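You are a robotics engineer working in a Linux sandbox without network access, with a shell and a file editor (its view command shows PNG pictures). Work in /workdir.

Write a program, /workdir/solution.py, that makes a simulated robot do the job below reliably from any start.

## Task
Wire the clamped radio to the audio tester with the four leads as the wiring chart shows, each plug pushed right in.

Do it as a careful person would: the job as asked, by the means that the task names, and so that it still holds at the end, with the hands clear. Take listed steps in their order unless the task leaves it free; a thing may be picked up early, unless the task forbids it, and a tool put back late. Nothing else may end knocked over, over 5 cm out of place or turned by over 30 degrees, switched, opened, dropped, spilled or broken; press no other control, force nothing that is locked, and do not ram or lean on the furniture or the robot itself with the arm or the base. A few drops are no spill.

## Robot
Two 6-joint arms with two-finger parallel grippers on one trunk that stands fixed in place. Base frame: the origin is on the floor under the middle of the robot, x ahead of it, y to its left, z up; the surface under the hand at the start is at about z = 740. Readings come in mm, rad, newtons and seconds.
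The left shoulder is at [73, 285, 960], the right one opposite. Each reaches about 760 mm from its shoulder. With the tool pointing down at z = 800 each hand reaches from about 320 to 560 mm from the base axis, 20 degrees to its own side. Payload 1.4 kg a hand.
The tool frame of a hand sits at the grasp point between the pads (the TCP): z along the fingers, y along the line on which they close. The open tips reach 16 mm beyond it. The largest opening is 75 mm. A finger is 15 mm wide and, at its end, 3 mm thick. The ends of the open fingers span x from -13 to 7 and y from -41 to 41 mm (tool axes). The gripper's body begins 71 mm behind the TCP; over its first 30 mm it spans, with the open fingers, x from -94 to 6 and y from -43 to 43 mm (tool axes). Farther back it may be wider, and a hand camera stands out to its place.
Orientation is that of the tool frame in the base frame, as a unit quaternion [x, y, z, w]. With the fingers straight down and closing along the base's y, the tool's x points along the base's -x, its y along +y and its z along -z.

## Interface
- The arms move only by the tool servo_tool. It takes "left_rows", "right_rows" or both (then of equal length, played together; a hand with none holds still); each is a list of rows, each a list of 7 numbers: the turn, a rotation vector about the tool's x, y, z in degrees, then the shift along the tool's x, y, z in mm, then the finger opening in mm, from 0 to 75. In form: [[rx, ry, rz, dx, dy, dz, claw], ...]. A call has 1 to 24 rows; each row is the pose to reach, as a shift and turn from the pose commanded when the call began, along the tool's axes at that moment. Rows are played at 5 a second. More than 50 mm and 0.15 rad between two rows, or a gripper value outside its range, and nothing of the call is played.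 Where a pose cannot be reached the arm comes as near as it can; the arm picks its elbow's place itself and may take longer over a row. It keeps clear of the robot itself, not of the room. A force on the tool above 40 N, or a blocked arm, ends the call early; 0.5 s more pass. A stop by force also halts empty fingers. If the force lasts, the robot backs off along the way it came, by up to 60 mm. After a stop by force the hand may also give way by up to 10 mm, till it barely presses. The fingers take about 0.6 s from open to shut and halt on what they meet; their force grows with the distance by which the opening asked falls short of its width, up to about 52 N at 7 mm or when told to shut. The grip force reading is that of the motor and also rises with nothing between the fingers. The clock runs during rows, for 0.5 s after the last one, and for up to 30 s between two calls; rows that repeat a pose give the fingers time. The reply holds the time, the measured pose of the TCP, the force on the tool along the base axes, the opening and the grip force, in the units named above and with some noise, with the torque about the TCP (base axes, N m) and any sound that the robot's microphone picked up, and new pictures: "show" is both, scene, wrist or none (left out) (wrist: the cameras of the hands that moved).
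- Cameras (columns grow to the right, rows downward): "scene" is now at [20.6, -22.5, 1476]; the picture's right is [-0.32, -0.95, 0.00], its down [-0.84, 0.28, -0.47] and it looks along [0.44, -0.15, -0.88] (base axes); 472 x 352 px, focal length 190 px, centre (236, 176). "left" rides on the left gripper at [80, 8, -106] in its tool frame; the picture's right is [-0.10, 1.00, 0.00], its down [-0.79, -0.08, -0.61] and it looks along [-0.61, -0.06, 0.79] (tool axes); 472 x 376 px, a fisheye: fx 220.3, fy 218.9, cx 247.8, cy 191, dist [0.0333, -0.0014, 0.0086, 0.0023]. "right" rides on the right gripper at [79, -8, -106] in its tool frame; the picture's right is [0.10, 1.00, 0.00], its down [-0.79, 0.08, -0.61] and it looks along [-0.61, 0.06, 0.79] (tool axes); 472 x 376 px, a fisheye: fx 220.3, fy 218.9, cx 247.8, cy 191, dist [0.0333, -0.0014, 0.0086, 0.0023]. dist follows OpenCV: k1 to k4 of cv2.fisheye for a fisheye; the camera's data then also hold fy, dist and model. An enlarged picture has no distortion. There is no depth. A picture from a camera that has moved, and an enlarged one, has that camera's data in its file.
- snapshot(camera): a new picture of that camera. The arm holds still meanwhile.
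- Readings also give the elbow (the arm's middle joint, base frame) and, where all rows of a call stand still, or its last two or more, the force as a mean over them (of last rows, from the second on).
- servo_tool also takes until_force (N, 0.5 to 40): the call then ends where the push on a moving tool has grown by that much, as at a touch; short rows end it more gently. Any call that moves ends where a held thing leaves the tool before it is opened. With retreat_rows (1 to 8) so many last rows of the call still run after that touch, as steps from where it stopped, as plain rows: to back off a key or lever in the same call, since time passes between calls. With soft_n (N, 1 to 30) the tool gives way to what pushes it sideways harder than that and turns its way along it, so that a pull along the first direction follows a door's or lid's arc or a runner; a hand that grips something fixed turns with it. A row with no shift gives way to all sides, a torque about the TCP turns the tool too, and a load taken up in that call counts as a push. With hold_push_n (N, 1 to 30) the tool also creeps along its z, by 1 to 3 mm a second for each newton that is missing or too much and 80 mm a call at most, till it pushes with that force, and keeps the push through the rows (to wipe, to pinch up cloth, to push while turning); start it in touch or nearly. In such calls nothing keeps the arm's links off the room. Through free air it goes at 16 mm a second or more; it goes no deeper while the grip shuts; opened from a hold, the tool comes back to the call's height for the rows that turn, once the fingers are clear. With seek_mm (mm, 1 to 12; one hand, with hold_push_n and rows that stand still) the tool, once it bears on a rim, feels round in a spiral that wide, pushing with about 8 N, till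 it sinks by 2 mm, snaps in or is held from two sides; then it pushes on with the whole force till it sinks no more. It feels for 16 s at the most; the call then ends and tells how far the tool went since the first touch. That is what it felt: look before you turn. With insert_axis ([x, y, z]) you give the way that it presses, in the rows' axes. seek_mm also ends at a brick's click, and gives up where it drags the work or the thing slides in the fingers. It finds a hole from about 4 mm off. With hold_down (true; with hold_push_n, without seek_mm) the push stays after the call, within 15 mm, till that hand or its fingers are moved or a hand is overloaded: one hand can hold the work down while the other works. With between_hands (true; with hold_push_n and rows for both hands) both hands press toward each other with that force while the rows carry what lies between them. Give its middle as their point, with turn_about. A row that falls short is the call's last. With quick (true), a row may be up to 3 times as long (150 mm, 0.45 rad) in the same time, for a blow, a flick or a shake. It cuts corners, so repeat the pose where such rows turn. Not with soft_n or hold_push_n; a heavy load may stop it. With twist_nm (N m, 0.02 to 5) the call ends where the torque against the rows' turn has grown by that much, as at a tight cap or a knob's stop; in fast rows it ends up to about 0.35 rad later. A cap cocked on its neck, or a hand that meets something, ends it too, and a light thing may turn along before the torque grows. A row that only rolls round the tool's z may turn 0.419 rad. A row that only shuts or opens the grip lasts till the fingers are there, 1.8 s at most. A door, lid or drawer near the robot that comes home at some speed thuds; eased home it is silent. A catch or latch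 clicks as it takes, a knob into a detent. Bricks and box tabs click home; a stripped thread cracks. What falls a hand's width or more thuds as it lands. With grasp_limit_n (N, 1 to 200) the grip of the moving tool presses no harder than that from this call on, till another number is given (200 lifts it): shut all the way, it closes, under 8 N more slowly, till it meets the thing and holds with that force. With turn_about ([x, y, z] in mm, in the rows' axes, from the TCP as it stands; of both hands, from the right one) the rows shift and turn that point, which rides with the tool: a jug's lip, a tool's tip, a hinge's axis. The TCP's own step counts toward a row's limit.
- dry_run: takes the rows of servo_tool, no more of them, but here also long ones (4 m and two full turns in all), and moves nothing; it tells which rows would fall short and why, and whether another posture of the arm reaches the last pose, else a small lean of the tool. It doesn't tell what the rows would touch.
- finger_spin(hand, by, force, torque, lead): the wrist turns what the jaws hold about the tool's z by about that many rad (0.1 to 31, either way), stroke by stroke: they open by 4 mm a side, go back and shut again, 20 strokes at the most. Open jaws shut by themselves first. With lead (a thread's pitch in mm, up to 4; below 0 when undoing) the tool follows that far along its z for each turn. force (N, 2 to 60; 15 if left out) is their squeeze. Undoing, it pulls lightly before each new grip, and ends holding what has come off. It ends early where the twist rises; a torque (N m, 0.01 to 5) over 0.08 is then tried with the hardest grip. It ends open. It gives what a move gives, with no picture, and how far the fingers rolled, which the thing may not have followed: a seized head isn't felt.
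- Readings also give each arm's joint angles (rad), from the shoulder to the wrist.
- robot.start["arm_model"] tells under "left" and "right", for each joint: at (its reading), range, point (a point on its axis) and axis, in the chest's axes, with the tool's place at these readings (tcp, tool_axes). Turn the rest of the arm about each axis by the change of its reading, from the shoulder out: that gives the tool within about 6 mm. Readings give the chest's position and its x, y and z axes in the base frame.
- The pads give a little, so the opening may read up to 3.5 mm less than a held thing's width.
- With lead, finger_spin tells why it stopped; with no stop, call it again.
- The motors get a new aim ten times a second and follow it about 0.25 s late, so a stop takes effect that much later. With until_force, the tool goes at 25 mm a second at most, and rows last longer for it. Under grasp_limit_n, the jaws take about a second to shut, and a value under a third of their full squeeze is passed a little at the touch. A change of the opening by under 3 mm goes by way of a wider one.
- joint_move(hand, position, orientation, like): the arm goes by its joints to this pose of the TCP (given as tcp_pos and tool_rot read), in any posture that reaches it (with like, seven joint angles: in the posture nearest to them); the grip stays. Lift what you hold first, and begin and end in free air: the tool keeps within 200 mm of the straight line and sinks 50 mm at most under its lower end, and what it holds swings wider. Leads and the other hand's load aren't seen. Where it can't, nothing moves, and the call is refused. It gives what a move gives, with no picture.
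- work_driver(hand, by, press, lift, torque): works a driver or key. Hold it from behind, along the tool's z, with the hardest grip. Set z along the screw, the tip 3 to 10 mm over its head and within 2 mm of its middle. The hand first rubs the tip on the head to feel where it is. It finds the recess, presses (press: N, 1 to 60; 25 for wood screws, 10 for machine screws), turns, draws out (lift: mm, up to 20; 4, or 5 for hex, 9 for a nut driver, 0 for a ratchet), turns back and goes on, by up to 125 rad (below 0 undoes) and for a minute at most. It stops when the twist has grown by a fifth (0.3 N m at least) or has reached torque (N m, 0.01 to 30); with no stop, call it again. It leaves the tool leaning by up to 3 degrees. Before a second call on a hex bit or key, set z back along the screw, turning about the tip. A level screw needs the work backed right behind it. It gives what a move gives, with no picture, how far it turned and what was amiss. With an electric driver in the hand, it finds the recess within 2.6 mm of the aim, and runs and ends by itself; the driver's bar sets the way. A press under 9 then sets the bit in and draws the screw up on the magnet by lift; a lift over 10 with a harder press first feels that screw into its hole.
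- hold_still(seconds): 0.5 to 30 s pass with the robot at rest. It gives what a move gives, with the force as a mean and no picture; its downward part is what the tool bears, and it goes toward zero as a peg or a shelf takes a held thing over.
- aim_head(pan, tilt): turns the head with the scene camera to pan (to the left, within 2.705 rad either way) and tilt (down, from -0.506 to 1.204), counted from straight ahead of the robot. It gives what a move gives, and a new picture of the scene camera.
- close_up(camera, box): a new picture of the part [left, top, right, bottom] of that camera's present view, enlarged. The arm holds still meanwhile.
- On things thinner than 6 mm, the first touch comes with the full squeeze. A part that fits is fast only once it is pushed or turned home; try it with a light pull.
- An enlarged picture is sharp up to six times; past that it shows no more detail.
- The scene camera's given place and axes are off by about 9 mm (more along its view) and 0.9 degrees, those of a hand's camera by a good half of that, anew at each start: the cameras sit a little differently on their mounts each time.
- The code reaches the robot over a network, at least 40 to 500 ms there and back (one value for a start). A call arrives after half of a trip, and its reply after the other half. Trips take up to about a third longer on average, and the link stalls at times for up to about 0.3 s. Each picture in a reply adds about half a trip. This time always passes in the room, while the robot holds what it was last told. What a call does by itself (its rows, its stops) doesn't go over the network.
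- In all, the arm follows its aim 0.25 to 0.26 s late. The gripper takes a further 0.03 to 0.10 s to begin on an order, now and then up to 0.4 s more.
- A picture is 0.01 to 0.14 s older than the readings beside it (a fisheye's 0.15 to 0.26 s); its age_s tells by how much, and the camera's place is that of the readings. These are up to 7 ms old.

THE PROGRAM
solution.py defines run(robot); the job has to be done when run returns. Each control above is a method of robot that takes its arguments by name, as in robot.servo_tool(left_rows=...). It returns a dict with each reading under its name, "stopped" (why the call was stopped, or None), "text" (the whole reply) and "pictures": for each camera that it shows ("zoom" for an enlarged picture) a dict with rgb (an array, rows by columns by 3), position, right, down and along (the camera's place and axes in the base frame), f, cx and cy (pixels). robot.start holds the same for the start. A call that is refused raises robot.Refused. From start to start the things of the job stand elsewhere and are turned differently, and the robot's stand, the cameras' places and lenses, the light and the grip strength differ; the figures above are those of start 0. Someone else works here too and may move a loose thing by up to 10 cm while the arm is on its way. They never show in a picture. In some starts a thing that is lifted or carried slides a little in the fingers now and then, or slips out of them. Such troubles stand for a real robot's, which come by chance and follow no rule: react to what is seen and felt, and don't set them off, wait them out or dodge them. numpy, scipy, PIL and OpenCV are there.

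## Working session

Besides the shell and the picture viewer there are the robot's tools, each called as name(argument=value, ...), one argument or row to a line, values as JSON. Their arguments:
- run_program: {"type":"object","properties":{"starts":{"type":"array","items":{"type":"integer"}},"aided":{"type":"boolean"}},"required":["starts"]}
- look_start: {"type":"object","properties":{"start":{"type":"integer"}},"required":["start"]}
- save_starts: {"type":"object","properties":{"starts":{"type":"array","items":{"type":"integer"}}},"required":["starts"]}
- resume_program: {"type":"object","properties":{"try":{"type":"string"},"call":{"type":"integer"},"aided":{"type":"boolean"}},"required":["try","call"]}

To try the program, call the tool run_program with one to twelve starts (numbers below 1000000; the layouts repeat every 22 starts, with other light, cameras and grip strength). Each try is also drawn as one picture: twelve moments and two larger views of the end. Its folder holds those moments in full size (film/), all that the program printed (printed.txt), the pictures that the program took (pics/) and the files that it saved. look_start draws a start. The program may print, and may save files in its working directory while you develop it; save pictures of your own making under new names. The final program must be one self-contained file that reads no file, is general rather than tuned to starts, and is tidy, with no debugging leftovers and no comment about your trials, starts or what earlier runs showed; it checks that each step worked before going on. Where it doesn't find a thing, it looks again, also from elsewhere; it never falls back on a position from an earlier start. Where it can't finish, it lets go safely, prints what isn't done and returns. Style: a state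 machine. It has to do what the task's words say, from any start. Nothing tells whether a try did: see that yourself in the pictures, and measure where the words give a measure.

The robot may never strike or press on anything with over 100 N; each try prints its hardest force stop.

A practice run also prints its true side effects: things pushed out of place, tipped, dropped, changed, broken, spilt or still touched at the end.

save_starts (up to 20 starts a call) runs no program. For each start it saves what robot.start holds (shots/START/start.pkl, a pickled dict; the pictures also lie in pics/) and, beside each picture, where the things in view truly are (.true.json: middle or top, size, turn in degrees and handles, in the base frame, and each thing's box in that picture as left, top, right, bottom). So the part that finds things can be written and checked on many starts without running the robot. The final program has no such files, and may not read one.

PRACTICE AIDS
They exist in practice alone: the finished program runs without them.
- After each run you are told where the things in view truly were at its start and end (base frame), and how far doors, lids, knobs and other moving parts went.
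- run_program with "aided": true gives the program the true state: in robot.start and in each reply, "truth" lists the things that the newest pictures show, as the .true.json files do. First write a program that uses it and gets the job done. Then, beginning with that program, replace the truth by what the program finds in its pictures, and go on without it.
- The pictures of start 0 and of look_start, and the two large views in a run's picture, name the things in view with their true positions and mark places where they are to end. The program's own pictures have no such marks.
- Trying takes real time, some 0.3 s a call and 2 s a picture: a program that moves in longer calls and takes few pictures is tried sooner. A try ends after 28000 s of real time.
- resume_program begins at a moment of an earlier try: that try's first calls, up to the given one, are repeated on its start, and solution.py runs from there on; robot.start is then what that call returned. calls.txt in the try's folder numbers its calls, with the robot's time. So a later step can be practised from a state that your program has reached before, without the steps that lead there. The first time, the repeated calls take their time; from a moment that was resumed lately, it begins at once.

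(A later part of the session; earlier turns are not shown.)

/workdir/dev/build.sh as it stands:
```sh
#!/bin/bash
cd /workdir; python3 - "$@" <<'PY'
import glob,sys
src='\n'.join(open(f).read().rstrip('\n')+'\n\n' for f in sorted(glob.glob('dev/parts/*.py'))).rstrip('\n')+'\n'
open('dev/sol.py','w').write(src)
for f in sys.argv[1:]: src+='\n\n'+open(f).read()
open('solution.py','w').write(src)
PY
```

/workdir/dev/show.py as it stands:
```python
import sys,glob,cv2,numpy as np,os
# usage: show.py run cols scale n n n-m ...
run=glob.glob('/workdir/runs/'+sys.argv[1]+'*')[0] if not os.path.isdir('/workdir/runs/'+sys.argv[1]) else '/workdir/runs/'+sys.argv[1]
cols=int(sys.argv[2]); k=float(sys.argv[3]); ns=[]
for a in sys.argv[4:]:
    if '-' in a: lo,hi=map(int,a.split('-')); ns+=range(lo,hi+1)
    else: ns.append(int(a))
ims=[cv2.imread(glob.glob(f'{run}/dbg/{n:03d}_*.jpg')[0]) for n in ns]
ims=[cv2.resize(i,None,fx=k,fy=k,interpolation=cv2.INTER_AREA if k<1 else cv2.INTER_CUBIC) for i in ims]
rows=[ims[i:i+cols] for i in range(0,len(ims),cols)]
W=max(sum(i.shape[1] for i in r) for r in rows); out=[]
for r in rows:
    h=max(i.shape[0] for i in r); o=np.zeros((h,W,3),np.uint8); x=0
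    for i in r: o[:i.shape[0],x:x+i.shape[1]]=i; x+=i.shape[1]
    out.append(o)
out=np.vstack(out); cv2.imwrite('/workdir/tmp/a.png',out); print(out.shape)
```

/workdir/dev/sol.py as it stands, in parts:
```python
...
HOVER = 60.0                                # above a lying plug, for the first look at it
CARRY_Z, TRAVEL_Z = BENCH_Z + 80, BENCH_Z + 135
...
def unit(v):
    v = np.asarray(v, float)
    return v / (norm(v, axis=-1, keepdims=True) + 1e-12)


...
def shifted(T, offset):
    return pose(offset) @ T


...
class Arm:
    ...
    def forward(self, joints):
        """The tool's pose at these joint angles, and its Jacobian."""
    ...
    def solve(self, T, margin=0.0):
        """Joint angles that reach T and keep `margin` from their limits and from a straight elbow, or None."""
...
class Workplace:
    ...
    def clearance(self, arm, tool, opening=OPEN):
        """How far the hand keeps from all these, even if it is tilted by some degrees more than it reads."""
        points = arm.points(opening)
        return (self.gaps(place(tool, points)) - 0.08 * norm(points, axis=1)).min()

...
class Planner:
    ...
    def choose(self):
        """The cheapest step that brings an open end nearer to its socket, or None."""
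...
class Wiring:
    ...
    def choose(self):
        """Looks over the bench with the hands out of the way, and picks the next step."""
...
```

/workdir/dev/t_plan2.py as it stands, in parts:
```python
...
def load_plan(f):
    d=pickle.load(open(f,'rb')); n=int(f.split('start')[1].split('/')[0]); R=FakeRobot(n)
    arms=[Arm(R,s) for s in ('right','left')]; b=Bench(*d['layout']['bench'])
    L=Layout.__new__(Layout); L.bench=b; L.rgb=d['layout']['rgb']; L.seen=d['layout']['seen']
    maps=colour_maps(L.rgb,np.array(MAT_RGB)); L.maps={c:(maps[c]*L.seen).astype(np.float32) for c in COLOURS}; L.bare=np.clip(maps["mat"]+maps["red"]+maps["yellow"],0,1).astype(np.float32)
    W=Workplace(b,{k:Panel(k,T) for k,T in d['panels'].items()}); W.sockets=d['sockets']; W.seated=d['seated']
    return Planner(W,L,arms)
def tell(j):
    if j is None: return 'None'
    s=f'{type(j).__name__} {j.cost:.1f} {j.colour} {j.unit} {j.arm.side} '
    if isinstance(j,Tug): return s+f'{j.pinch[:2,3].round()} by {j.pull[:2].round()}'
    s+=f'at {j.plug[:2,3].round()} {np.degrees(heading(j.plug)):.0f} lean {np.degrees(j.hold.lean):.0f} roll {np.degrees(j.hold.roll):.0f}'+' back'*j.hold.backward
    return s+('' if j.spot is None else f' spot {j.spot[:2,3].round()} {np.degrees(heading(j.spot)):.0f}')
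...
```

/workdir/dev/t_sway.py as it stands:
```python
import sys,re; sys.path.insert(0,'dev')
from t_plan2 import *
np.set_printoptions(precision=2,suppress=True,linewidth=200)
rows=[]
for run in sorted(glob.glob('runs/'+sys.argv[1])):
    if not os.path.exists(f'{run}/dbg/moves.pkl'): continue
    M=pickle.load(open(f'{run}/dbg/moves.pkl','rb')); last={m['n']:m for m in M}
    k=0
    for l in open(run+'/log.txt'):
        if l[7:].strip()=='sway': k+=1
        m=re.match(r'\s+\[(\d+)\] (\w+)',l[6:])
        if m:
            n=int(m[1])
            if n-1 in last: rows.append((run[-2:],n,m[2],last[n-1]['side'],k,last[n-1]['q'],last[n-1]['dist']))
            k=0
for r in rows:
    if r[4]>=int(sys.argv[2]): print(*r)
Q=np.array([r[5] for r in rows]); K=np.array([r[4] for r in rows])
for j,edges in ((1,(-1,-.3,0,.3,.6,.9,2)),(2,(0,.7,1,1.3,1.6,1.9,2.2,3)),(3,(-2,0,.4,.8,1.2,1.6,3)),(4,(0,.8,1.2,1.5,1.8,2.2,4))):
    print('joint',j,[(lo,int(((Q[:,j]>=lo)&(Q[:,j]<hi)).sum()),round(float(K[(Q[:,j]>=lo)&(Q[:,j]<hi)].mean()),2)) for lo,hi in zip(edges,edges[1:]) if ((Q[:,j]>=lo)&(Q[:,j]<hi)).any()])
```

```bash
cd /workdir && cat >> dev/t_sway.py <<'E'
D=np.abs(Q[:,4]-1.57); edges=(0,.1,.2,.3,.35,.4,.45,.5,.55,.6,1)
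for lo,hi in zip(edges,edges[1:]):
    s=(D>=lo)&(D<hi)
    if s.any(): print(lo,s.sum(),np.bincount(K[s],minlength=4))
for r in rows:
    if abs(r[5][4]-1.57)>0.42: print(*r[:6],round(r[6]))
E
python3 dev/t_sway.py '021*' 9; python3 -c "
import pickle;s=pickle.load(open('shots/0/start.pkl','rb'));print(s['arm_model']['left']['range'])"
```

```text
joint 1 [(-1, 84, 0.0), (-0.3, 4, 0.0), (0, 81, 0.16), (0.3, 189, 0.22), (0.6, 82, 0.15), (0.9, 50, 0.52)]
joint 2 [(0, 1, 0.0), (0.7, 16, 0.75), (1, 41, 0.32), (1.3, 40, 0.12), (1.6, 68, 0.19), (1.9, 129, 0.12), (2.2, 195, 0.18)]
joint 3 [(-2, 92, 0.07), (0, 130, 0.29), (0.4, 113, 0.37), (0.8, 147, 0.05), (1.2, 8, 0.0)]
joint 4 [(0.8, 44, 1.09), (1.2, 39, 0.21), (1.5, 265, 0.04), (1.8, 142, 0.18)]
0 236 [225  11   0   0]
0.1 40 [37  3  0  0]
0.2 44 [42  2  0  0]
0.3 18 [15  2  0  1]
0.35 33 [31  1  0  1]
0.4 31 [27  4  0  0]
0.45 11 [9 0 1 1]
0.5 37 [22  7  1  7]
0.55 22 [14  4  0  4]
0.6 18 [11  4  0  3]
70 2 learn right 0 [0.79 0.27 2.13 0.22 2.04 0.66] 88
70 17 bench right 0 [0.07 0.1  2.43 0.31 2.11 1.04] 55
70 18 bench right 0 [0.1  0.27 2.49 0.11 2.13 1.08] 47
70 19 bench right 0 [0.1  0.35 2.51 0.01 2.12 1.07] 19
70 27 bench right 0 [-0.04  0.17  2.34  0.61  2.17  1.53] 53
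70 28 bench right 0 [-0.01  0.34  2.37  0.47  2.18  1.61] 46
70 29 bench right 0 [-0.01  0.4   2.38  0.39  2.18  1.61] 18
70 47 bench right 0 [-0.58  0.21  2.32  0.2   2.03  0.79] 50
70 48 bench right 2 [-0.56  0.36  2.35  0.05  2.06  0.87] 47
70 49 bench right 0 [-0.55  0.42  2.37 -0.02  2.07  0.88] 17
70 57 bench right 0 [ 0.77  0.28  2.21  0.18  1.15 -0.7 ] 53
70 58 bench right 0 [ 0.76  0.43  2.26  0.01  1.13 -0.75] 50
70 59 bench right 0 [ 0.76  0.49  2.28 -0.07  1.13 -0.74] 19
70 61 miss right 0 [0.84 0.63 1.82 0.27 2.   0.75] 49
70 62 miss right 0 [0.82 0.64 1.8  0.23 2.02 0.72] 20
70 63 miss right 0 [0.8  0.66 1.77 0.25 2.   0.7 ] 8
72 2 learn right 0 [0.88 0.38 1.93 0.33 2.09 0.74] 122
72 19 bench right 0 [-0.07  0.39  2.48 -0.29  2.    1.17] 52
72 20 bench right 0 [-0.06  0.45  2.48 -0.36  2.01  1.18] 17
72 21 bench right 0 [-0.06  0.45  2.48 -0.35  2.01  1.18] 4
72 22 bench right 0 [-0.06  0.45  2.48 -0.35  2.01  1.18] 2
72 31 bench right 1 [0.26 0.11 2.46 0.22 2.11 1.62] 52
72 32 bench right 1 [0.25 0.3  2.5  0.01 2.12 1.64] 50
72 33 bench right 0 [ 0.24  0.37  2.52 -0.08  2.12  1.63] 19
72 34 bench right 1 [ 0.24  0.37  2.52 -0.08  2.12  1.63] 2
72 35 bench right 0 [ 0.24  0.37  2.52 -0.08  2.12  1.63] 1
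72 37 bench right 0 [0.25 0.11 2.45 0.23 2.1  1.61] 56
72 38 bench right 1 [0.25 0.31 2.51 0.   2.12 1.64] 49
72 39 bench right 3 [ 0.24  0.37  2.51 -0.08  2.11  1.62] 18
72 40 bench right 0 [ 0.25  0.37  2.52 -0.09  2.12  1.62] 2
72 41 bench right 0 [ 0.25  0.37  2.52 -0.09  2.12  1.62] 2
72 49 bench right 0 [ 0.81  0.57  1.74  0.5   1.04 -0.99] 60
72 50 bench right 1 [ 0.81  0.68  1.79  0.35  1.03 -1.01] 50
72 51 bench right 2 [ 0.8   0.74  1.8   0.31  1.03 -1.02] 17
72 52 bench right 0 [ 0.8   0.74  1.78  0.32  1.03 -1.02] 10
72 54 miss right 0 [0.81 0.5  2.04 0.12 2.02 0.7 ] 47
72 55 miss right 0 [0.79 0.54 2.   0.09 2.05 0.68] 23
72 56 miss right 0 [0.77 0.56 1.98 0.1  2.05 0.67] 8
72 57 miss right 0 [0.77 0.56 1.97 0.1  2.05 0.67] 3
72 63 bench right 3 [ 0.57  0.32  2.14  0.37  1.03 -1.03] 52
72 64 bench right 0 [ 0.57  0.45  2.21  0.15  1.04 -0.98] 50
72 65 bench right 0 [ 0.57  0.51  2.22  0.06  1.05 -0.96] 19
72 66 bench right 0 [ 0.57  0.53  2.21  0.07  1.05 -0.96] 4
72 69 miss right 0 [0.7  0.47 2.13 0.01 1.99 0.59] 24
72 70 miss right 0 [0.68 0.49 2.1  0.02 1.99 0.58] 9
72 75 bench right 0 [-0.19  0.28  2.19  0.34  2.09  0.98] 51
72 76 bench right 0 [-0.19  0.41  2.26  0.16  2.1   1.  ] 46
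72 77 bench right 0 [-0.19  0.47  2.27  0.08  2.1   1.01] 21
72 92 miss left 0 [0.87 0.55 1.94 0.25 2.02 0.79] 48
72 93 miss left 0 [0.83 0.55 1.94 0.18 2.   0.8 ] 20
72 94 miss left 0 [0.81 0.56 1.91 0.19 1.99 0.79] 11
72 95 miss left 0 [0.81 0.57 1.91 0.18 1.99 0.78] 3
80 2 learn right 0 [0.91 0.51 1.75 0.41 2.1  0.77] 149
80 17 bench right 0 [0.41 0.27 2.23 0.25 2.07 1.09] 51
80 18 bench right 0 [0.42 0.39 2.3  0.06 2.07 1.07] 45
80 19 bench right 0 [ 0.43  0.46  2.31 -0.01  2.07  1.07] 20
80 41 bench left 3 [ 1.11  1.06  0.97  0.54  1.   -0.7 ] 58
80 42 bench left 3 [ 1.09  1.21  0.84  0.57  0.96 -0.79] 46
80 43 bench left 3 [ 1.09  1.25  0.85  0.51  0.96 -0.77] 24
80 55 bench right 0 [-0.22  0.05  2.47  0.4   2.14  1.19] 51
80 56 bench right 1 [-0.22  0.22  2.54  0.15  2.15  1.15] 46
80 57 bench right 0 [-0.22  0.29  2.57  0.06  2.14  1.16] 18
80 58 bench right 0 [-0.21  0.29  2.57  0.07  2.14  1.16] 4
80 106 bench left 0 [0.34 0.21 2.32 0.24 2.07 0.87] 57
80 107 bench left 0 [0.34 0.35 2.38 0.04 2.07 0.88] 45
80 108 bench left 0 [0.34 0.38 2.35 0.06 2.08 0.91] 6
80 109 bench left 0 [ 0.34  0.45  2.36 -0.02  2.08  0.91] 20
80 112 miss left 0 [0.74 0.49 2.08 0.1  1.99 0.59] 28
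82 5 bench right 1 [ 0.28  0.54  1.79  0.68  0.97 -1.36] 53
82 6 bench right 1 [ 0.27  0.68  1.78  0.62  0.96 -1.46] 45
82 7 bench right 0 [ 0.27  0.72  1.79  0.57  0.96 -1.46] 20
82 15 bench right 1 [0.07 0.33 2.12 0.38 2.1  1.03] 53
82 16 bench right 0 [0.07 0.47 2.17 0.21 2.11 1.04] 47
82 17 bench right 0 [0.09 0.53 2.17 0.16 2.12 1.05] 19
82 26 bench right 1 [-0.26  0.43  1.97  0.56  2.15  1.26] 49
82 27 bench right 3 [-0.24  0.57  1.98  0.48  2.17  1.34] 46
82 28 bench right 0 [-0.24  0.62  1.98  0.43  2.17  1.36] 20
82 36 bench right 0 [ 0.67  0.5   1.85  0.82  0.96 -1.65] 56
82 37 bench right 1 [ 0.66  0.63  1.87  0.75  0.96 -1.74] 47
82 38 bench right 0 [ 0.65  0.68  1.87  0.69  0.96 -1.75] 19
82 47 bench right 3 [-0.37  0.14  2.39  0.3   2.1   1.01] 52
82 48 bench right 0 [-0.35  0.32  2.41  0.16  2.13  1.09] 45
82 49 bench right 0 [-0.34  0.39  2.42  0.07  2.13  1.1 ] 18
91 2 learn right 0 [0.98 0.47 1.79 0.43 2.12 0.83] 154
91 6 bench right 0 [0.09 0.24 2.29 0.29 2.12 1.68] 56
91 7 bench right 0 [0.08 0.41 2.3  0.16 2.15 1.74] 47
91 8 bench right 0 [0.07 0.46 2.32 0.09 2.15 1.75] 18
91 52 bench right 1 [ 0.75  0.62  1.68  0.38  1.13 -0.72] 50
91 53 bench right 0 [ 0.75  0.72  1.7   0.28  1.14 -0.7 ] 39
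91 54 bench right 0 [ 0.76  0.75  1.73  0.2   1.15 -0.7 ] 20
91 64 bench right 0 [0.48 0.27 2.2  0.64 2.18 1.52] 53
91 65 bench right 0 [0.49 0.43 2.22 0.52 2.19 1.62] 47
91 66 bench right 0 [0.49 0.47 2.24 0.43 2.19 1.63] 19
91 67 bench right 0 [0.49 0.44 2.21 0.55 2.19 1.63] 25
91 68 bench right 1 [0.5  0.47 2.25 0.44 2.18 1.62] 25
91 89 bench left 3 [ 0.09  0.28  2.44  0.28  1.08 -0.48] 42
91 90 bench left 3 [ 0.07  0.38  2.39  0.31  1.07 -0.59] 18
91 91 bench left 3 [ 0.05  0.37  2.4   0.3   1.05 -0.62] 7
91 92 bench left 1 [ 0.04  0.38  2.4   0.32  1.06 -0.63] 8
91 93 bench left 3 [ 0.03  0.37  2.41  0.3   1.05 -0.64] 4
91 94 bench left 3 [ 0.02  0.37  2.41  0.32  1.05 -0.66] 6
91 95 bench left 0 [ 0.01  0.37  2.42  0.33  1.06 -0.67] 5
91 98 bench right 3 [ 1.11  1.11  1.03  0.59  0.99 -1.48] 61
91 99 bench right 0 [ 1.11  1.11  1.05  0.57  0.99 -1.48] 23
91 100 bench right 0 [ 1.11  1.11  1.04  0.58  0.99 -1.47] 5
91 101 bench right 3 [ 1.11  1.11  1.04  0.58  0.99 -1.48] 10
91 102 bench right 3 [ 1.11  1.11  1.04  0.58  0.99 -1.48] 5
91 103 bench right 1 [ 1.11  1.11  1.04  0.58  0.99 -1.48] 7
91 104 bench right 1 [ 1.11  1.11  1.04  0.58  0.99 -1.48] 6
[[-2.58309, 3.01942], [-1.53589, 2.05949], [0.0, 0.0], [0.03491, 3.05433], [-1.53589, 1.53589], [0.03491, 3.10669], [-2.05949, 2.05949]]
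```

```bash
cd /workdir && awk '$1>=513 && $1<=676' runs/021_start91/log.txt | grep -v sway | cut -c1-190; python3 dev/show.py 021_start91 5 0.7 76 79 81 83 85 87 89 95 96 98 105 109 115 116 117
```

```text
 513.5 [87] JOB black left -> radio RELAY cost 28.0 lean 0 roll -14 spot [384.1 207.1] 0 at [291.6 211.6] -18 true 285 222 747 yaw -37 tilt 90
 527.0   [88] bench  q 0.64 0.91 at [294.8 209.4 745.4] -38 rel [  1.6  -3.5 -66.2   1.9  -0.1 -20.6]  true 285 222 747 yaw -37 tilt 90
 527.0   replanned (array([ 20., -21.]), False)
 538.9   [89] bench  q 0.69 0.87 at [299.2 214.5 749.2] -43 rel [ -1.7   3.9 -17.8   0.1  -0.5  -5. ]  true 291 221 747 yaw -41 tilt 90
 549.9   [90] bench  q 0.75 0.95 at [295.7 219.8 749.1] -36 rel [-5.7  0.9 -2.3 -0.4 -1.4  6.4]  true 288 221 747 yaw -32 tilt 90
 560.6   [91] bench  q 0.62 0.91 at [295.8 223.5 750.1] -33 rel [-5.8  1.5 -2.   0.1 -0.6  9.3]  true 288 222 747 yaw -30 tilt 90
 564.2   [92] bench  q 0.66 0.85 at [293.3 226.6 749.2] -32 rel [-4.8  1.1 -2.3  0.1 -1.5 11. ]  true 286 226 747 yaw -28 tilt 90
 575.0   [93] bench  q 0.71 0.85 at [293.6 228.9 749.7] -32 rel [-5.6  1.5 -1.6  0.7 -0.5 10.9]  true 286 226 747 yaw -28 tilt 90
 586.0   [94] bench  q 0.67 0.87 at [291.3 231.6 749.8] -31 rel [-5.6  1.4 -1.2  0.9 -0.7 11.8]  true 285 228 747 yaw -28 tilt 90
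 587.4   [95] bench  q 0.65 0.86 at [290.2 234.5 749.7] -31 rel [-5.2  1.4 -1.4  0.9 -0.5 12.4]  true 284 231 747 yaw -27 tilt 90
 587.4 !! grasp Interrupted the fingers do not get down to the plug
 587.4 RECOVER
 593.6 [96] JOB black right -> radio cost 27.9 lean 20 roll -14 at [285.6 226.6] 156 true 282 235 747 yaw -28 tilt 90
 620.5   [97] bench  q 0.61 0.79 at [263.6 260.  739.4] 150 rel [ 35.3 -29.3 -52.   -5.    1.   -6.1]  true 282 235 747 yaw -28 tilt 90
 620.5   replanned (array([ 35., -21.]), False)
 632.9   [98] bench NONE q 0.29 0.67 at [265.4 265.2 742.7] 136 rel [  7.9  -7.8 -18.4  -4.7   1.9 -12.4]  true 278 245 747 yaw -27 tilt 90
 634.7   [99] bench NONE q 0.40 0.66 at [264.1 263.6 741.3] 156 rel [  7.3  -5.1 -18.8  -1.9   1.    7.4]  true 278 245 747 yaw -27 tilt 90
 636.1   [100] bench NONE q 0.49 0.70 at [262.2 265.1 740.8] 156 rel [  9.7  -5.4 -19.   -2.1   2.3   7.5]  true 278 245 747 yaw -27 tilt 90
 646.9   [101] bench NONE q 0.46 0.64 at [263.1 263.8 740.6] 156 rel [  7.6  -5.2 -18.5  -2.6   1.1   7.1]  true 278 245 747 yaw -27 tilt 90
 657.8   [102] bench NONE q 0.41 0.65 at [264.3 262.9 741.2] 156 rel [  5.9  -5.  -18.   -2.6   2.    6.5]  true 278 245 747 yaw -27 tilt 90
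 661.3   [103] bench NONE q 0.41 0.64 at [264.6 262.7 741. ] 156 rel [  5.2  -4.8 -17.8  -2.6   1.1   6.9]  true 278 245 747 yaw -27 tilt 90
 664.9   [104] bench NONE q 0.32 0.70 at [263.8 262.7 742.8] 157 rel [  5.3  -4.5 -15.6  -2.    1.3   7.4]  true 278 245 747 yaw -27 tilt 90
 664.9 !! grasp Interrupted the fingers do not get down to the plug
 664.9 RECOVER
 675.9 [105] JOB tug black left [280.9 182.5] by [-12.2 -68.9]
 675.9 TUG
(959, 2060, 3)
```

View /workdir/tmp/a.png

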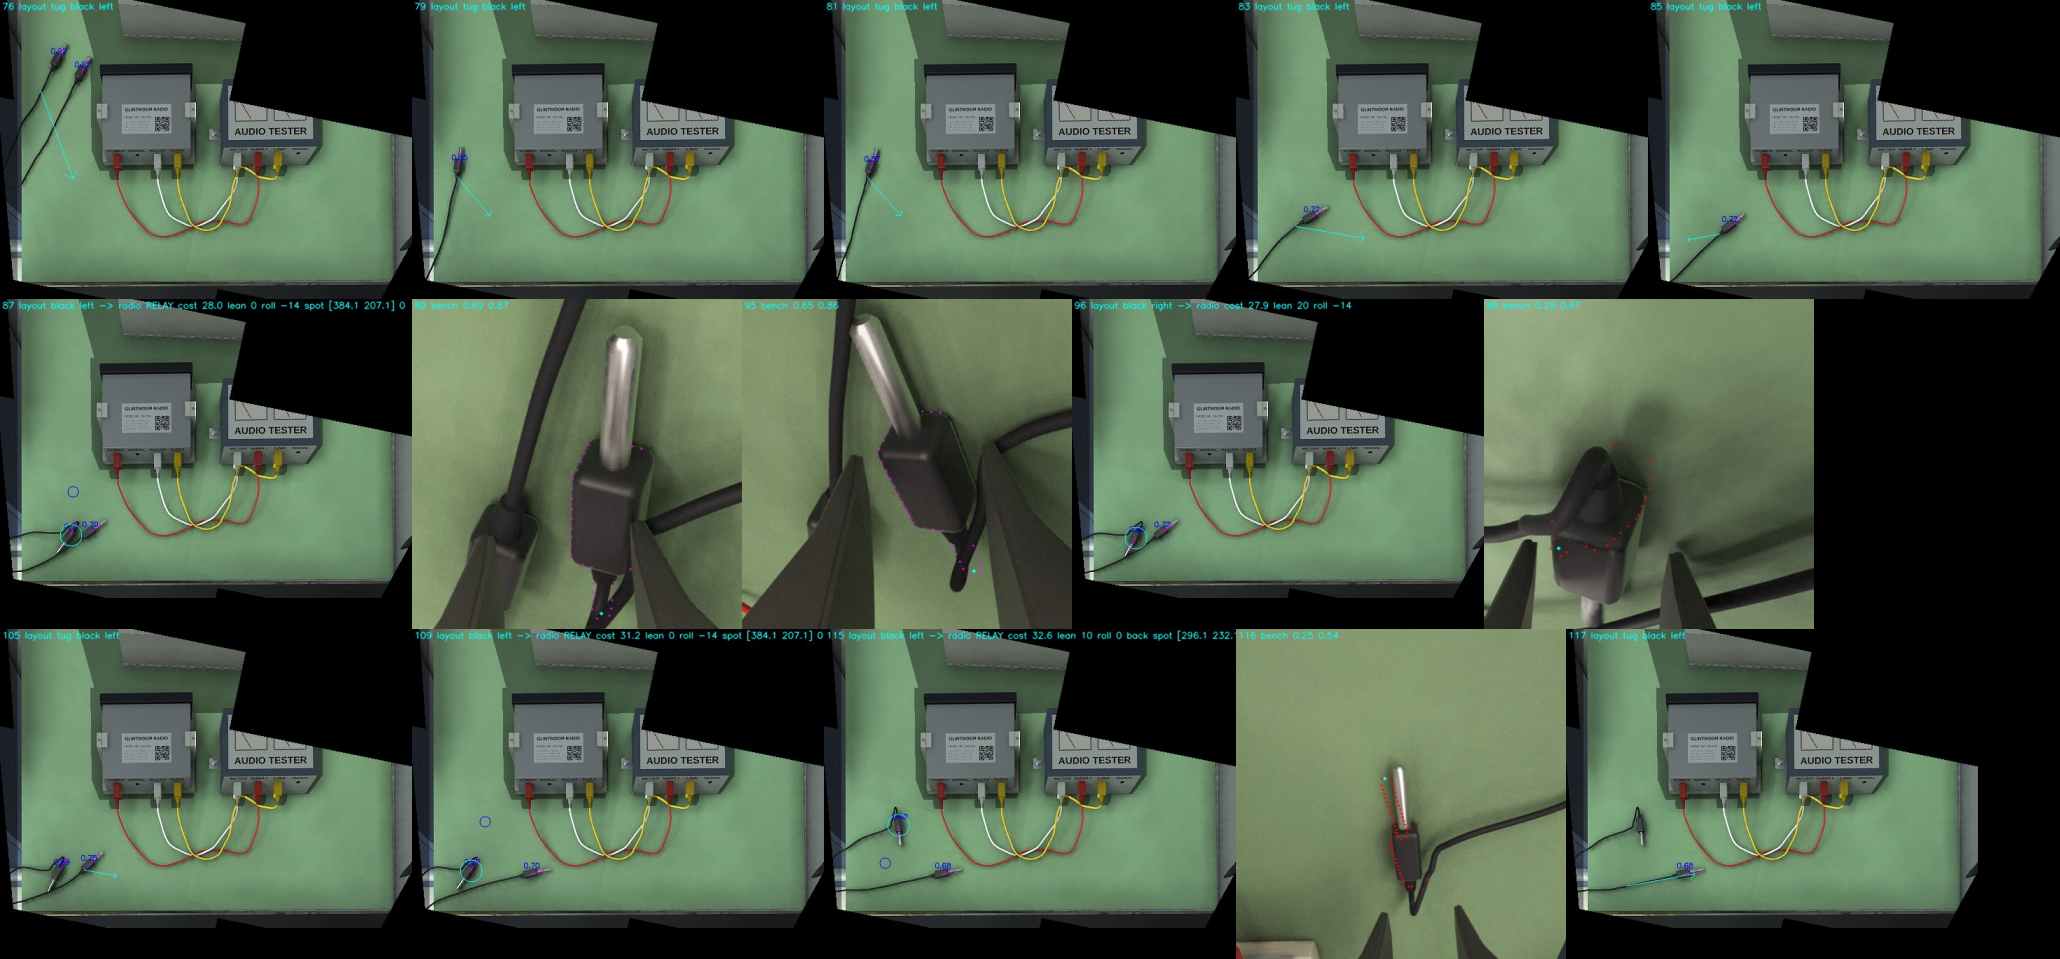

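```bash
cd /workdir && python3 dev/show.py 021_start91 4 0.9 78 80 82 84 86 106 108 118; awk '$1>=368 && $1<=513' runs/021_start91/log.txt | cut -c1-150; ls runs/021_start91/film
```

```text
(850, 1700, 3)
 368.9 [76] JOB tug black left [601.3 274.7] by [-187.9  -68.4]
 382.6   [77] offset [ 1.6 -1.3 -0.2]
 382.6 TUG
 387.2   [78] cable [-5.3 11.8  2.6  0.  -0.  -0. ]
 391.2   stopped in row 8 (left hand): the force on the tool changed by as much as w
 394.2   shut 2.1 0.0
 394.2 !! tug Interrupted no cable is between the fingers
 394.2 RECOVER
 400.6 [79] JOB tug black left [418.8 267. ] by [-84.3 -70.7]
 400.6 TUG
 414.5   [80] cable [-1.6 -6.1  0.4 -0.   0.  -0. ]
 418.0   stopped in row 6 (left hand): the force on the tool changed by as much as w
 421.0   stopped in row 2 (left hand): the held thing left the tool; the commanded p
 421.0 !! tug Interrupted stopped in row 2 (left hand): the held thing left the tool; the commanded pose is now the measured one
 421.0 RECOVER
 426.3 [81] JOB tug black left [417.9 270.2] by [-84.3 -70.7]
 426.3 TUG
 439.6   [82] cable [-1.5 -2.3  0.4  0.  -0.   0. ]
 442.7   stopped in row 4 (left hand): the force on the tool changed by as much as w
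 445.2   shut 2.6 21.9
 453.8 [83] JOB tug black left [312.3 234.9] by [ -26.  -147.7]
 453.8 TUG
 470.6   sway
 470.6   [84] cable [ -2.6 -13.    0.    0.    0.    0. ]
 474.7   stopped in row 8 (left hand): the force on the tool changed by as much as w
 477.5   shut 14.8 48.9
 477.5 !! tug Interrupted no cable is between the fingers
 477.5 RECOVER
 484.3 [85] JOB tug black left [295.6 209.8] by [-12.2  68.9]
 484.3 TUG
 500.8   sway
 500.8   [86] cable [-1.5 -8.1  0.   0.   0.  -0. ]
 504.9   stopped in row 8 (left hand): the force on the tool changed by as much as w
 507.2   shut 14.6 38.3
 507.2 !! tug Interrupted no cable is between the fingers
 507.2 RECOVER
00_0s.png
01_21s.png
02_64s.png
03_99s.png
04_148s.png
05_188s.png
06_270s.png
07_345s.png
08_498s.png
09_621s.png
10_808s.png
11_879s.png
```

View /workdir/tmp/a.png

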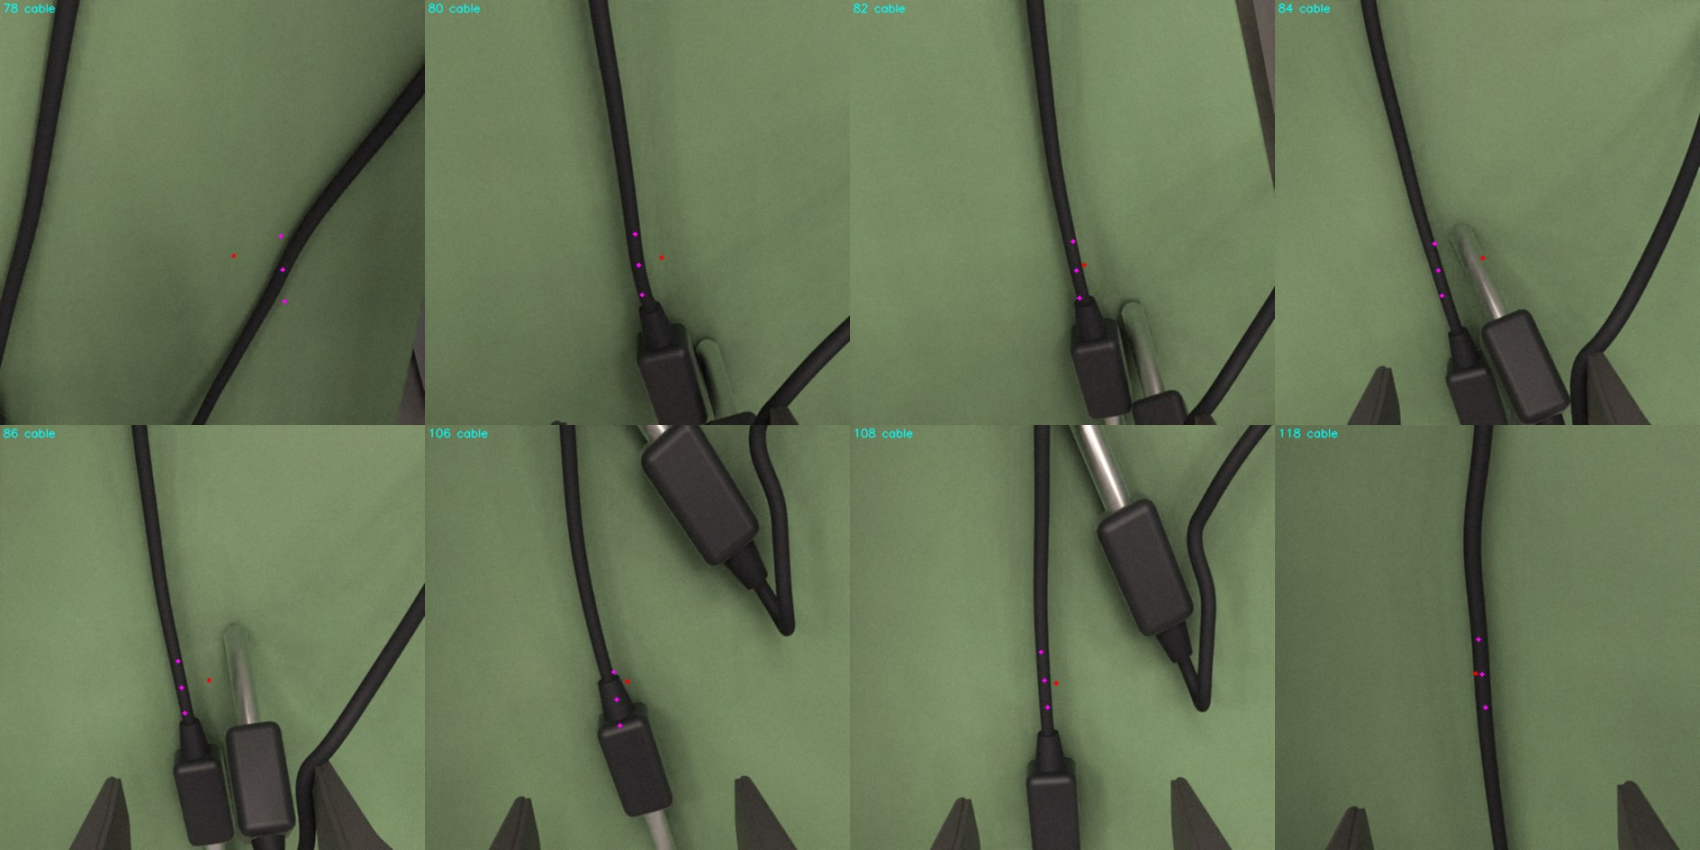

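```bash
cd /workdir && cat > dev/t_route.py <<'E'
import sys,re; sys.path.insert(0,'dev')
from t_plan2 import *
np.set_printoptions(precision=2,suppress=True,linewidth=200)
for run,n in (('021_start82',69),('021_start82',70),('021_start82',66),('021_start70',79),('021_start70',66),('021_start91',76),('021_start80',81)):
    P=load_plan(f'/workdir/runs/{run}/dbg/{n:03d}_layout.pkl'); j=P.choose(); arm=j.arm; b=P.work.bench
    T=shifted(j.pinch if isinstance(j,Tug) else j.plug@j.hold.pose,[0,0,HOVER])
    inward = unit((arm.pivots[0] - T[:3, 3]) * [1, 1, 0])
    top=next(q for q in (arm.solve(shifted(T, inward * step + [0, 0, max(0, TRAVEL_Z - T[2, 3])])) for step in (0, 20, 40, 70)) if q is not None)
    print(run,n,tell(j),'bench',b.front,b.left,top)
    print('   ',[(*arm.forward(q)[0][:3,3].round().astype(int).tolist(),int(P.work.clearance(arm,arm.forward(q)[0]))) for q in np.linspace(arm.FOLDED,top,10)])
print(arm.pivots, arm.axes)
E
bash dev/build.sh dev/hook.py; python3 dev/t_route.py; grep -n -i "cabinet\|cart\|trolley" shots/16/pics/000_scene.true.json | head; python3 - <<'E'
import json
d=json.load(open('/workdir/shots/16/pics/000_scene.true.json'))
for t in (d if isinstance(d,list) else d.get('things',d)): print(str(t)[:260])
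E
```

```text
021_start82 69 Tug 22.0 black radio left [598. 174.] by [-188.  -68.] bench 239.48194433560948 232.00250987171336 [0.26 1.   0.78 0.96 1.76 0.41]
    [(199, 376, 976, 64), (246, 384, 992, 101), (297, 385, 1001, 118), (350, 378, 1003, 77), (403, 363, 998, 29), (454, 339, 986, -11), (502, 308, 967, -32), (543, 268, 942, -27), (575, 223, 911, -4), (598, 174, 875, 30)]
021_start82 70 Tug 22.0 black radio left [598. 174.] by [-188.  -68.] bench 239.48194433560948 232.00250987171336 [0.26 0.99 0.79 0.95 1.76 0.4 ]
    [(199, 376, 976, 64), (246, 384, 992, 101), (296, 385, 1001, 118), (349, 378, 1003, 77), (403, 363, 998, 29), (454, 339, 985, -10), (501, 307, 966, -32), (542, 268, 941, -28), (575, 223, 911, -4), (598, 174, 875, 30)]
021_start82 66 Tug 22.0 black radio left [598. 174.] by [-188.  -68.] bench 239.48194433560948 232.00250987171336 [0.26 1.   0.78 0.95 1.76 0.41]
    [(199, 376, 976, 64), (246, 384, 992, 101), (297, 385, 1001, 118), (350, 378, 1003, 77), (403, 363, 998, 29), (454, 339, 985, -10), (501, 308, 967, -32), (542, 268, 941, -27), (575, 223, 911, -4), (598, 174, 875, 30)]
021_start70 79 Tug 22.0 black tester left [497. 101.] by [-141.   51.] bench 193.90974756094286 227.6586875121034 [0.43 0.82 1.07 1.01 1.66 0.36]
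    [(199, 376, 976, 64), (239, 375, 986, 93), (282, 367, 992, 86), (326, 351, 991, 52), (368, 327, 985, 15), (408, 294, 974, -15), (442, 254, 957, -16), (470, 207, 934, 13), (488, 156, 907, 54), (497, 101, 875, 55)]
021_start70 66 Tug 22.0 black radio left [557. 114.] by [-200.    0.] bench 193.90974756094286 227.6586875121034 [ 0.36  0.83  1.09  0.77  1.56 -0.02]
    [(199, 376, 976, 64), (244, 379, 986, 96), (293, 374, 991, 81), (342, 361, 991, 41), (391, 339, 985, 0), (438, 309, 973, -26), (479, 270, 956, -27), (514, 223, 934, -7), (540, 171, 906, 7), (557, 114, 875, 33)]
021_start91 76 Tug 22.0 black radio left [601. 275.] by [-188.  -68.] bench 197.14193456754555 323.09998289774944 [0.05 0.89 0.98 0.82 1.59 0.05]
    [(199, 376, 976, 64), (243, 386, 988, 96), (290, 392, 995, 87), (339, 392, 995, 47), (389, 387, 989, 3), (439, 376, 978, -21), (486, 358, 960, -22), (530, 335, 937, -11), (569, 307, 908, 2), (601, 275, 875, 25)]
021_start80 81 Tug 22.0 black radio left [542. 208.] by [-188.   68.] bench 193.76282162851746 324.4317722825856 [ 0.17  0.66  1.38  0.66  1.46 -0.22]
    [(200, 376, 976, 64), (239, 380, 981, 89), (281, 379, 982, 86), (324, 372, 979, 52), (367, 359, 972, 16), (409, 340, 961, -4), (448, 315, 945, 3), (485, 284, 925, 17), (516, 248, 902, 27), (542, 208, 875, 39)]
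[[  60.   300.   919. ]
 [  77.9  308.9  959.9]
 [ 100.1  320.1 1222.7]
 [ 325.6  433.1 1224. ]
 [ 361.2  451.  1150.2]
 [ 325.8  433.7 1114.7]] [[ 0.    0.   -1.  ]
 [-0.45  0.89  0.  ]
 [-0.45  0.89  0.  ]
 [-0.45  0.89  0.  ]
 [ 0.89  0.45  0.  ]
 [ 0.   -0.01  1.  ]]
{'name': 'black lead', 'centre': [500.0, 170.0, 742.0], 'corners': [[392.0, 230.0, 742.0], [378.0, 183.0, 742.0], [627.0, 99.0, 747.0], [645.0, 156.0, 747.0]], 'top_z': 748.0, 'box': [155, 157, 172, 209]}
{'name': 'black plug', 'centre': [676.0, 146.0, 747.0], 'size': [15.0, 15.0, 70.0], 'yaw': -107.0, 'tilt': 90, 'foot_top_z': [740.0, 755.0]}
{'name': 'black plug', 'centre': [658.0, 89.0, 747.0], 'size': [15.0, 15.0, 70.0], 'yaw': -107.0, 'tilt': 90, 'foot_top_z': [740.0, 755.0]}
{'name': 'red lead', 'centre': [355.0, -212.0, 743.0], 'corners': [[357.0, 12.0, 748.0], [323.0, -440.0, 747.0], [323.0, -440.0, 747.0], [357.0, 12.0, 748.0]], 'top_z': 748.0, 'box': [209, 186, 309, 201]}
{'name': 'red plug', 'centre': [349.0, 33.0, 747.0], 'size': [15.0, 15.0, 50.0], 'yaw': 22.0, 'tilt': 90, 'foot_top_z': [740.0, 755.0], 'box': [199, 200, 209, 208]}
{'name': 'red plug', 'centre': [324.0, -463.0, 747.0], 'size': [15.0, 15.0, 50.0], 'yaw': -177.0, 'tilt': 90, 'foot_top_z': [740.0, 755.0], 'box': [309, 183, 318, 188]}
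{'name': 'yellow lead', 'centre': [382.0, -253.0, 744.0], 'corners': [[315.0, -78.0, 747.0], [315.0, -78.0, 747.0], [402.0, -434.0, 748.0], [402.0, -434.0, 748.0]], 'top_z': 748.0, 'box': [232, 172, 300, 205]}
{'name': 'yellow plug', 'centre': [306.0, -55.0, 747.0], 'size': [15.0, 15.0, 54.0], 'yaw': 20.0, 'tilt': 90, 'foot_top_z': [740.0, 755.0], 'box': [221, 205, 232, 212]}
{'name': 'yellow plug', 'centre': [405.0, -459.0, 747.0], 'size': [15.0, 15.0, 54.0], 'yaw': -174.0, 'tilt': 90, 'foot_top_z': [740.0, 755.0]}
{'name': 'white lead', 'centre': [455.0, -296.0, 743.0], 'corners': [[431.0, -151.0, 747.0], [431.0, -151.0, 747.0], [479.0, -441.0, 747.0], [479.0, -441.0, 747.0]], 'top_z': 748.0, 'box': [242, 161, 290, 179]}
{'name': 'white plug', 'centre': [427.0, -127.0, 747.0], 'size': [15.0, 15.0, 54.0], 'yaw': 9.0, 'tilt': 90, 'foot_top_z': [740.0, 755.0], 'box': [231, 178, 242, 184]}
{'name': 'white plug', 'centre': [483.0, -466.0, 747.0], 'size': [15.0, 15.0, 54.0], 'yaw': -171.0, 'tilt': 90, 'foot_top_z': [740.0, 755.0]}
```

```bash
cd /workdir && awk '($1>=95 && $1<=160) || ($1>=245 && $1<=290)' runs/021_start72/log.txt | cut -c1-170; awk '$1>=620' runs/021_start80/log.txt | cut -c1-250 | head -12; ls runs/021_start72/film
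```

```text
  97.6   [23] hand  q 0.75 0.96 at [ 352.4 -243.1  818.9] -1 rel [ 1.1  1.2 -3.6 21.  -0.2  0. ] [ 0.2 -1.9] true 355 -243 821 yaw 2 tilt 63
  99.2   [24] miss [-30.2   0.3   6. ] tilt [1.3 0.5 1. ] q 35 35 66 66 true 397 -240 792 yaw 1 tilt 91
 101.4   [25] miss [-15.   -0.9  -0.1] tilt [-0.5 -0.4  0.4] q 35 35 71 71 true 413 -239 787 yaw 0 tilt 91
 102.9   [26] miss [-5.7  2.5  1.3] tilt [ 0.  -0.5  0.2] q 37 37 74 74 true 420 -237 787 yaw 0 tilt 91
 104.3   [27] miss [-6.5 -1.3  0.2] tilt [ 0.   0.2 -0. ] q 35 35 70 70 true 419 -241 786 yaw 0 tilt 90
 104.3 ENTER
 107.1   [28] miss [ 4.2 -0.3 -0.1] tilt [ 0.1 -0.  -0.1] q 38 38 72 72 true 430 -239 786 yaw 0 tilt 90
 107.1 PUSH
 111.2   heard snap
 111.2   [29] miss [11.4  0.1  0.5] tilt [ 0.  -0.7 -0.2] q 39 39 78 78 true 437 -239 786 yaw 0 tilt 90
 111.2 RELEASE
 118.8 [30] JOB white right -> tester cost 8.0 lean 30 roll 21 at [ 384.7 -273.2] -78 true 385 -277 747 yaw -78 tilt 90
 131.7   sway
 131.7   [31] bench  q 0.82 0.91 at [ 385.4 -276.4  743.8] -79 rel [  2.9  -2.3 -68.5  -2.1   0.2  -1. ]  true 385 -277 747 yaw -78 tilt 90
 135.4   sway
 135.4   [32] bench  q 0.85 0.74 at [ 385.8 -276.6  743.8] -79 rel [  0.9   0.2 -18.6  -1.   -0.6   0. ]  true 385 -277 747 yaw -78 tilt 90
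 136.6   [33] bench  q 0.83 0.70 at [ 385.8 -276.9  743.4] -79 rel [-0.   0.  -2.4 -0.8 -1.  -0.1]  true 385 -277 747 yaw -78 tilt 90
 139.4   sway
 139.4   [34] bench  q 0.81 0.67 at [ 386.1 -276.6  743.3] -79 rel [ 0.4 -0.2 -2.4 -0.9 -1.3 -0.4]  true 385 -277 747 yaw -78 tilt 90
 140.4   [35] bench  q 0.83 0.69 at [ 386.2 -276.7  743.2] -79 rel [ 0.5 -0.2 -2.4 -1.  -1.4 -0.4]  true 385 -277 747 yaw -78 tilt 90
 141.5   stopped in row 1 (right hand): the force on the tool passed its limit at 40
 141.5 !! grasp Interrupted stopped in row 1 (right hand): the force on the tool passed its limit at 40 N (the readings are from after the stop); the commanded pose is no
 141.5 RECOVER
 146.4 [36] JOB white right -> tester cost 8.8 lean 30 roll 21 at [ 384.7 -273.2] -78 true 385 -277 747 yaw -78 tilt 90
 158.0   [37] bench  q 0.89 0.93 at [ 386.  -275.6  743.8] -79 rel [  5.   -1.  -67.5  -1.2  -0.4  -1.4]  true 385 -277 747 yaw -78 tilt 90
 245.5   [58] miss [ 4.5 -0.2 -0.1] tilt [-0.3 -0.2  0.1] q 37 37 50 51 true 429 -31 785 yaw 0 tilt 93
 245.5 PUSH
 249.3   heard snap
 249.3   [59] miss [14.  -0.   0.2] tilt [ 0.1 -0.1 -0.2] q 40 40 50 53 true 439 -31 785 yaw 0 tilt 93
 249.3 RELEASE
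 258.1 [60] JOB yellow right -> tester cost 13.9 lean 35 roll 0 at [ 404.2 -469.7] -78 true 401 -478 747 yaw -79 tilt 90
 268.0   stopped in row 3 (right hand): the force on the tool passed its limit at 40
 268.0 !! approach Interrupted stopped in row 3 (right hand): the force on the tool passed its limit at 40 N (the readings are from after the stop); the commanded pose is
 268.0 RECOVER
 269.0 [61] JOB yellow right -> tester cost 14.7 lean 35 roll 0 at [ 404.2 -469.7] -78 true 401 -478 747 yaw -79 tilt 90
 278.9   stopped in row 3 (right hand): the force on the tool passed its limit at 40
 278.9 !! approach Interrupted stopped in row 3 (right hand): the force on the tool passed its limit at 40 N (the readings are from after the stop); the commanded pose is
 278.9 RECOVER
 279.9 [62] JOB yellow right -> radio cost 15.0 lean 35 roll 0 at [329.2 -57.2] 96 true 330 -50 747 yaw 94 tilt 90
 620.8   [123] hand  q 0.61 0.68 at [ 335.1 -269.3  820.7] -1 rel [ 1.3  0.1  1.5 -7.  -4.   0.3] [0.7 2.1] true 345 -272 820 yaw -5 tilt 75
 621.9   [124] miss [-31.2   0.2  -2.8] tilt [ 0.4  0.6 -2.8] q 11 11 15 15 true 381 -272 789 yaw -4 tilt 89
 623.8   [125] miss [-16.9   1.7   4.9] tilt [-0.4 -0.2 -0.6] q 17 17 13 13 true 397 -272 794 yaw -1 tilt 90
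 625.5   [126] miss [-6.1  1.5  2.9] tilt [ 0.2 -0.6 -0.1] q 20 20 21 21 true 408 -272 792 yaw 0 tilt 90
 626.8   [127] miss [-6.   1.2  1. ] tilt [ 0.1 -0.1  0.4] q 20 20 18 18 true 408 -273 790 yaw 0 tilt 90
 626.8 ENTER
 630.1   [128] miss [13.6  1.2 -2.1] tilt [-0.   0.3 -0.1] q 19 19 35 36 true 428 -273 787 yaw 0 tilt 89
 630.1 PUSH
 634.1   heard snap
 634.1   [129] miss [32.8  1.1 -1.9] tilt [-0.4 -0.3  0.2] q 21 21 19 19 true 447 -273 786 yaw 0 tilt 90
 634.1 RELEASE
 641.2   stopped in row 9 (right hand): the arm was blocked; the commanded pose is n
00_0s.png
01_31s.png
02_50s.png
03_82s.png
04_107s.png
05_144s.png
06_176s.png
07_226s.png
08_294s.png
09_371s.png
10_454s.png
11_565s.png
```

```bash
cd /workdir && cat > dev/t_route2.py <<'E'
import sys,re; sys.path.insert(0,'dev')
from t_plan2 import *
np.set_printoptions(precision=2,suppress=True,linewidth=200)
M=pickle.load(open('runs/021_start72/dbg/moves.pkl','rb'))
for m in M:
    if 250<m['t']<282: print(m['t'],m['state'],m['q0'],m['q'],m['err'])
M=pickle.load(open('runs/021_start80/dbg/moves.pkl','rb'))
for m in M[-6:]: print(m['t'],m['state'],m['side'],m['q0'],m['q'],m['err'])
P=load_plan('runs/021_start72/dbg/060_layout.pkl'); j=P.choose(); arm=j.arm; print(tell(j),P.work.bench.right)
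for q in np.linspace([-0.9,*arm.FOLDED[1:]],arm.solve(shifted(j.plug@j.hold.pose,[0,0,120])),8): print(q,arm.forward(q)[0][:3,3].round(),P.work.clearance(arm,arm.forward(q)[0]).round())
E
python3 dev/t_route2.py; python3 - <<'E'
import cv2,numpy as np
a=[cv2.imread(f) for f in ('/workdir/runs/021_start80/film/11_641s.png','/workdir/runs/021_start72/film/08_294s.png','/workdir/runs/021_start72/film/11_565s.png')]
import glob
a=[cv2.imread(sorted(glob.glob('/workdir/runs/021_start80/film/*'))[-1])]+a[1:]
cv2.imwrite('/workdir/tmp/a.png',np.hstack(a))
E
```

```text
251.8 release [0.74 0.6  1.9  0.11 2.03 0.64] [0.78 0.51 1.94 0.18 2.05 0.67] [ 3.86  1.44 -2.23]
253.1 choose [0.78 0.51 1.94 0.18 2.05 0.67] [0.78 0.41 1.86 0.37 2.05 0.67] [-0.73 -1.73 -6.  ]
254.1 choose [0.78 0.41 1.86 0.37 2.05 0.67] [-1.11 -0.51  2.2   1.2   1.57 -0.01] [-1.51 -1.51  1.89]
279.9 approach [-0.96 -0.39  2.18  1.14  1.66  0.18] [ 0.56  0.22  2.05  0.59  1.05 -1.03] [ 0.42 -6.9  -0.4 ]
620.8 carry right [0.1  0.29 2.08 0.74 1.57 0.11] [0.1  0.28 2.26 0.33 1.59 0.1 ] [0.93 2.7  2.43]
621.9 line_up right [0.1  0.28 2.26 0.33 1.59 0.1 ] [0.09 0.3  2.2  0.34 1.58 0.04] [-0.11  0.5   4.75]
623.8 line_up right [0.09 0.3  2.2  0.34 1.58 0.04] [0.08 0.34 2.16 0.34 1.56 0.02] [-0.39  0.77  3.84]
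625.5 line_up right [0.08 0.34 2.16 0.34 1.56 0.02] [0.08 0.35 2.16 0.34 1.56 0.01] [0.85 1.94 2.73]
636.6 release right [0.08 0.47 1.99 0.38 1.57 0.01] [0.08 0.38 1.99 0.47 1.57 0.01] [ 1.01  0.58 -2.9 ]
637.7 choose right [0.08 0.38 1.99 0.47 1.57 0.01] [0.07 0.3  1.91 0.64 1.57 0.01] [-2.25 -0.16 -4.8 ]
Job 13.9 yellow tester right at [ 404. -470.] -78 lean 35 roll 0 -532.2056710322377
[-0.9  -0.5   2.2   1.2   1.57  0.  ] [ 159. -425.  976.] 43.0
[-0.81 -0.39  2.16  1.11  1.64  0.14] [ 186. -443.  970.] 27.0
[-0.73 -0.28  2.13  1.02  1.72  0.28] [ 217. -458.  961.] 16.0
[-0.64 -0.17  2.09  0.94  1.79  0.41] [ 251. -469.  950.] 11.0
[-0.56 -0.06  2.06  0.85  1.87  0.55] [ 288. -475.  936.] 11.0
[-0.47  0.05  2.02  0.76  1.94  0.69] [ 326. -476.  920.] 16.0
[-0.39  0.16  1.99  0.67  2.02  0.83] [ 365. -472.  901.] 28.0
[-0.3   0.27  1.95  0.59  2.09  0.97] [ 403. -462.  881.] 46.0[ WARN:0@0.010] global loadsave.cpp:275 findDecoder imread_('/workdir/runs/021_start80/film/11_641s.png'): can't open/read file: check file path/integrity
```

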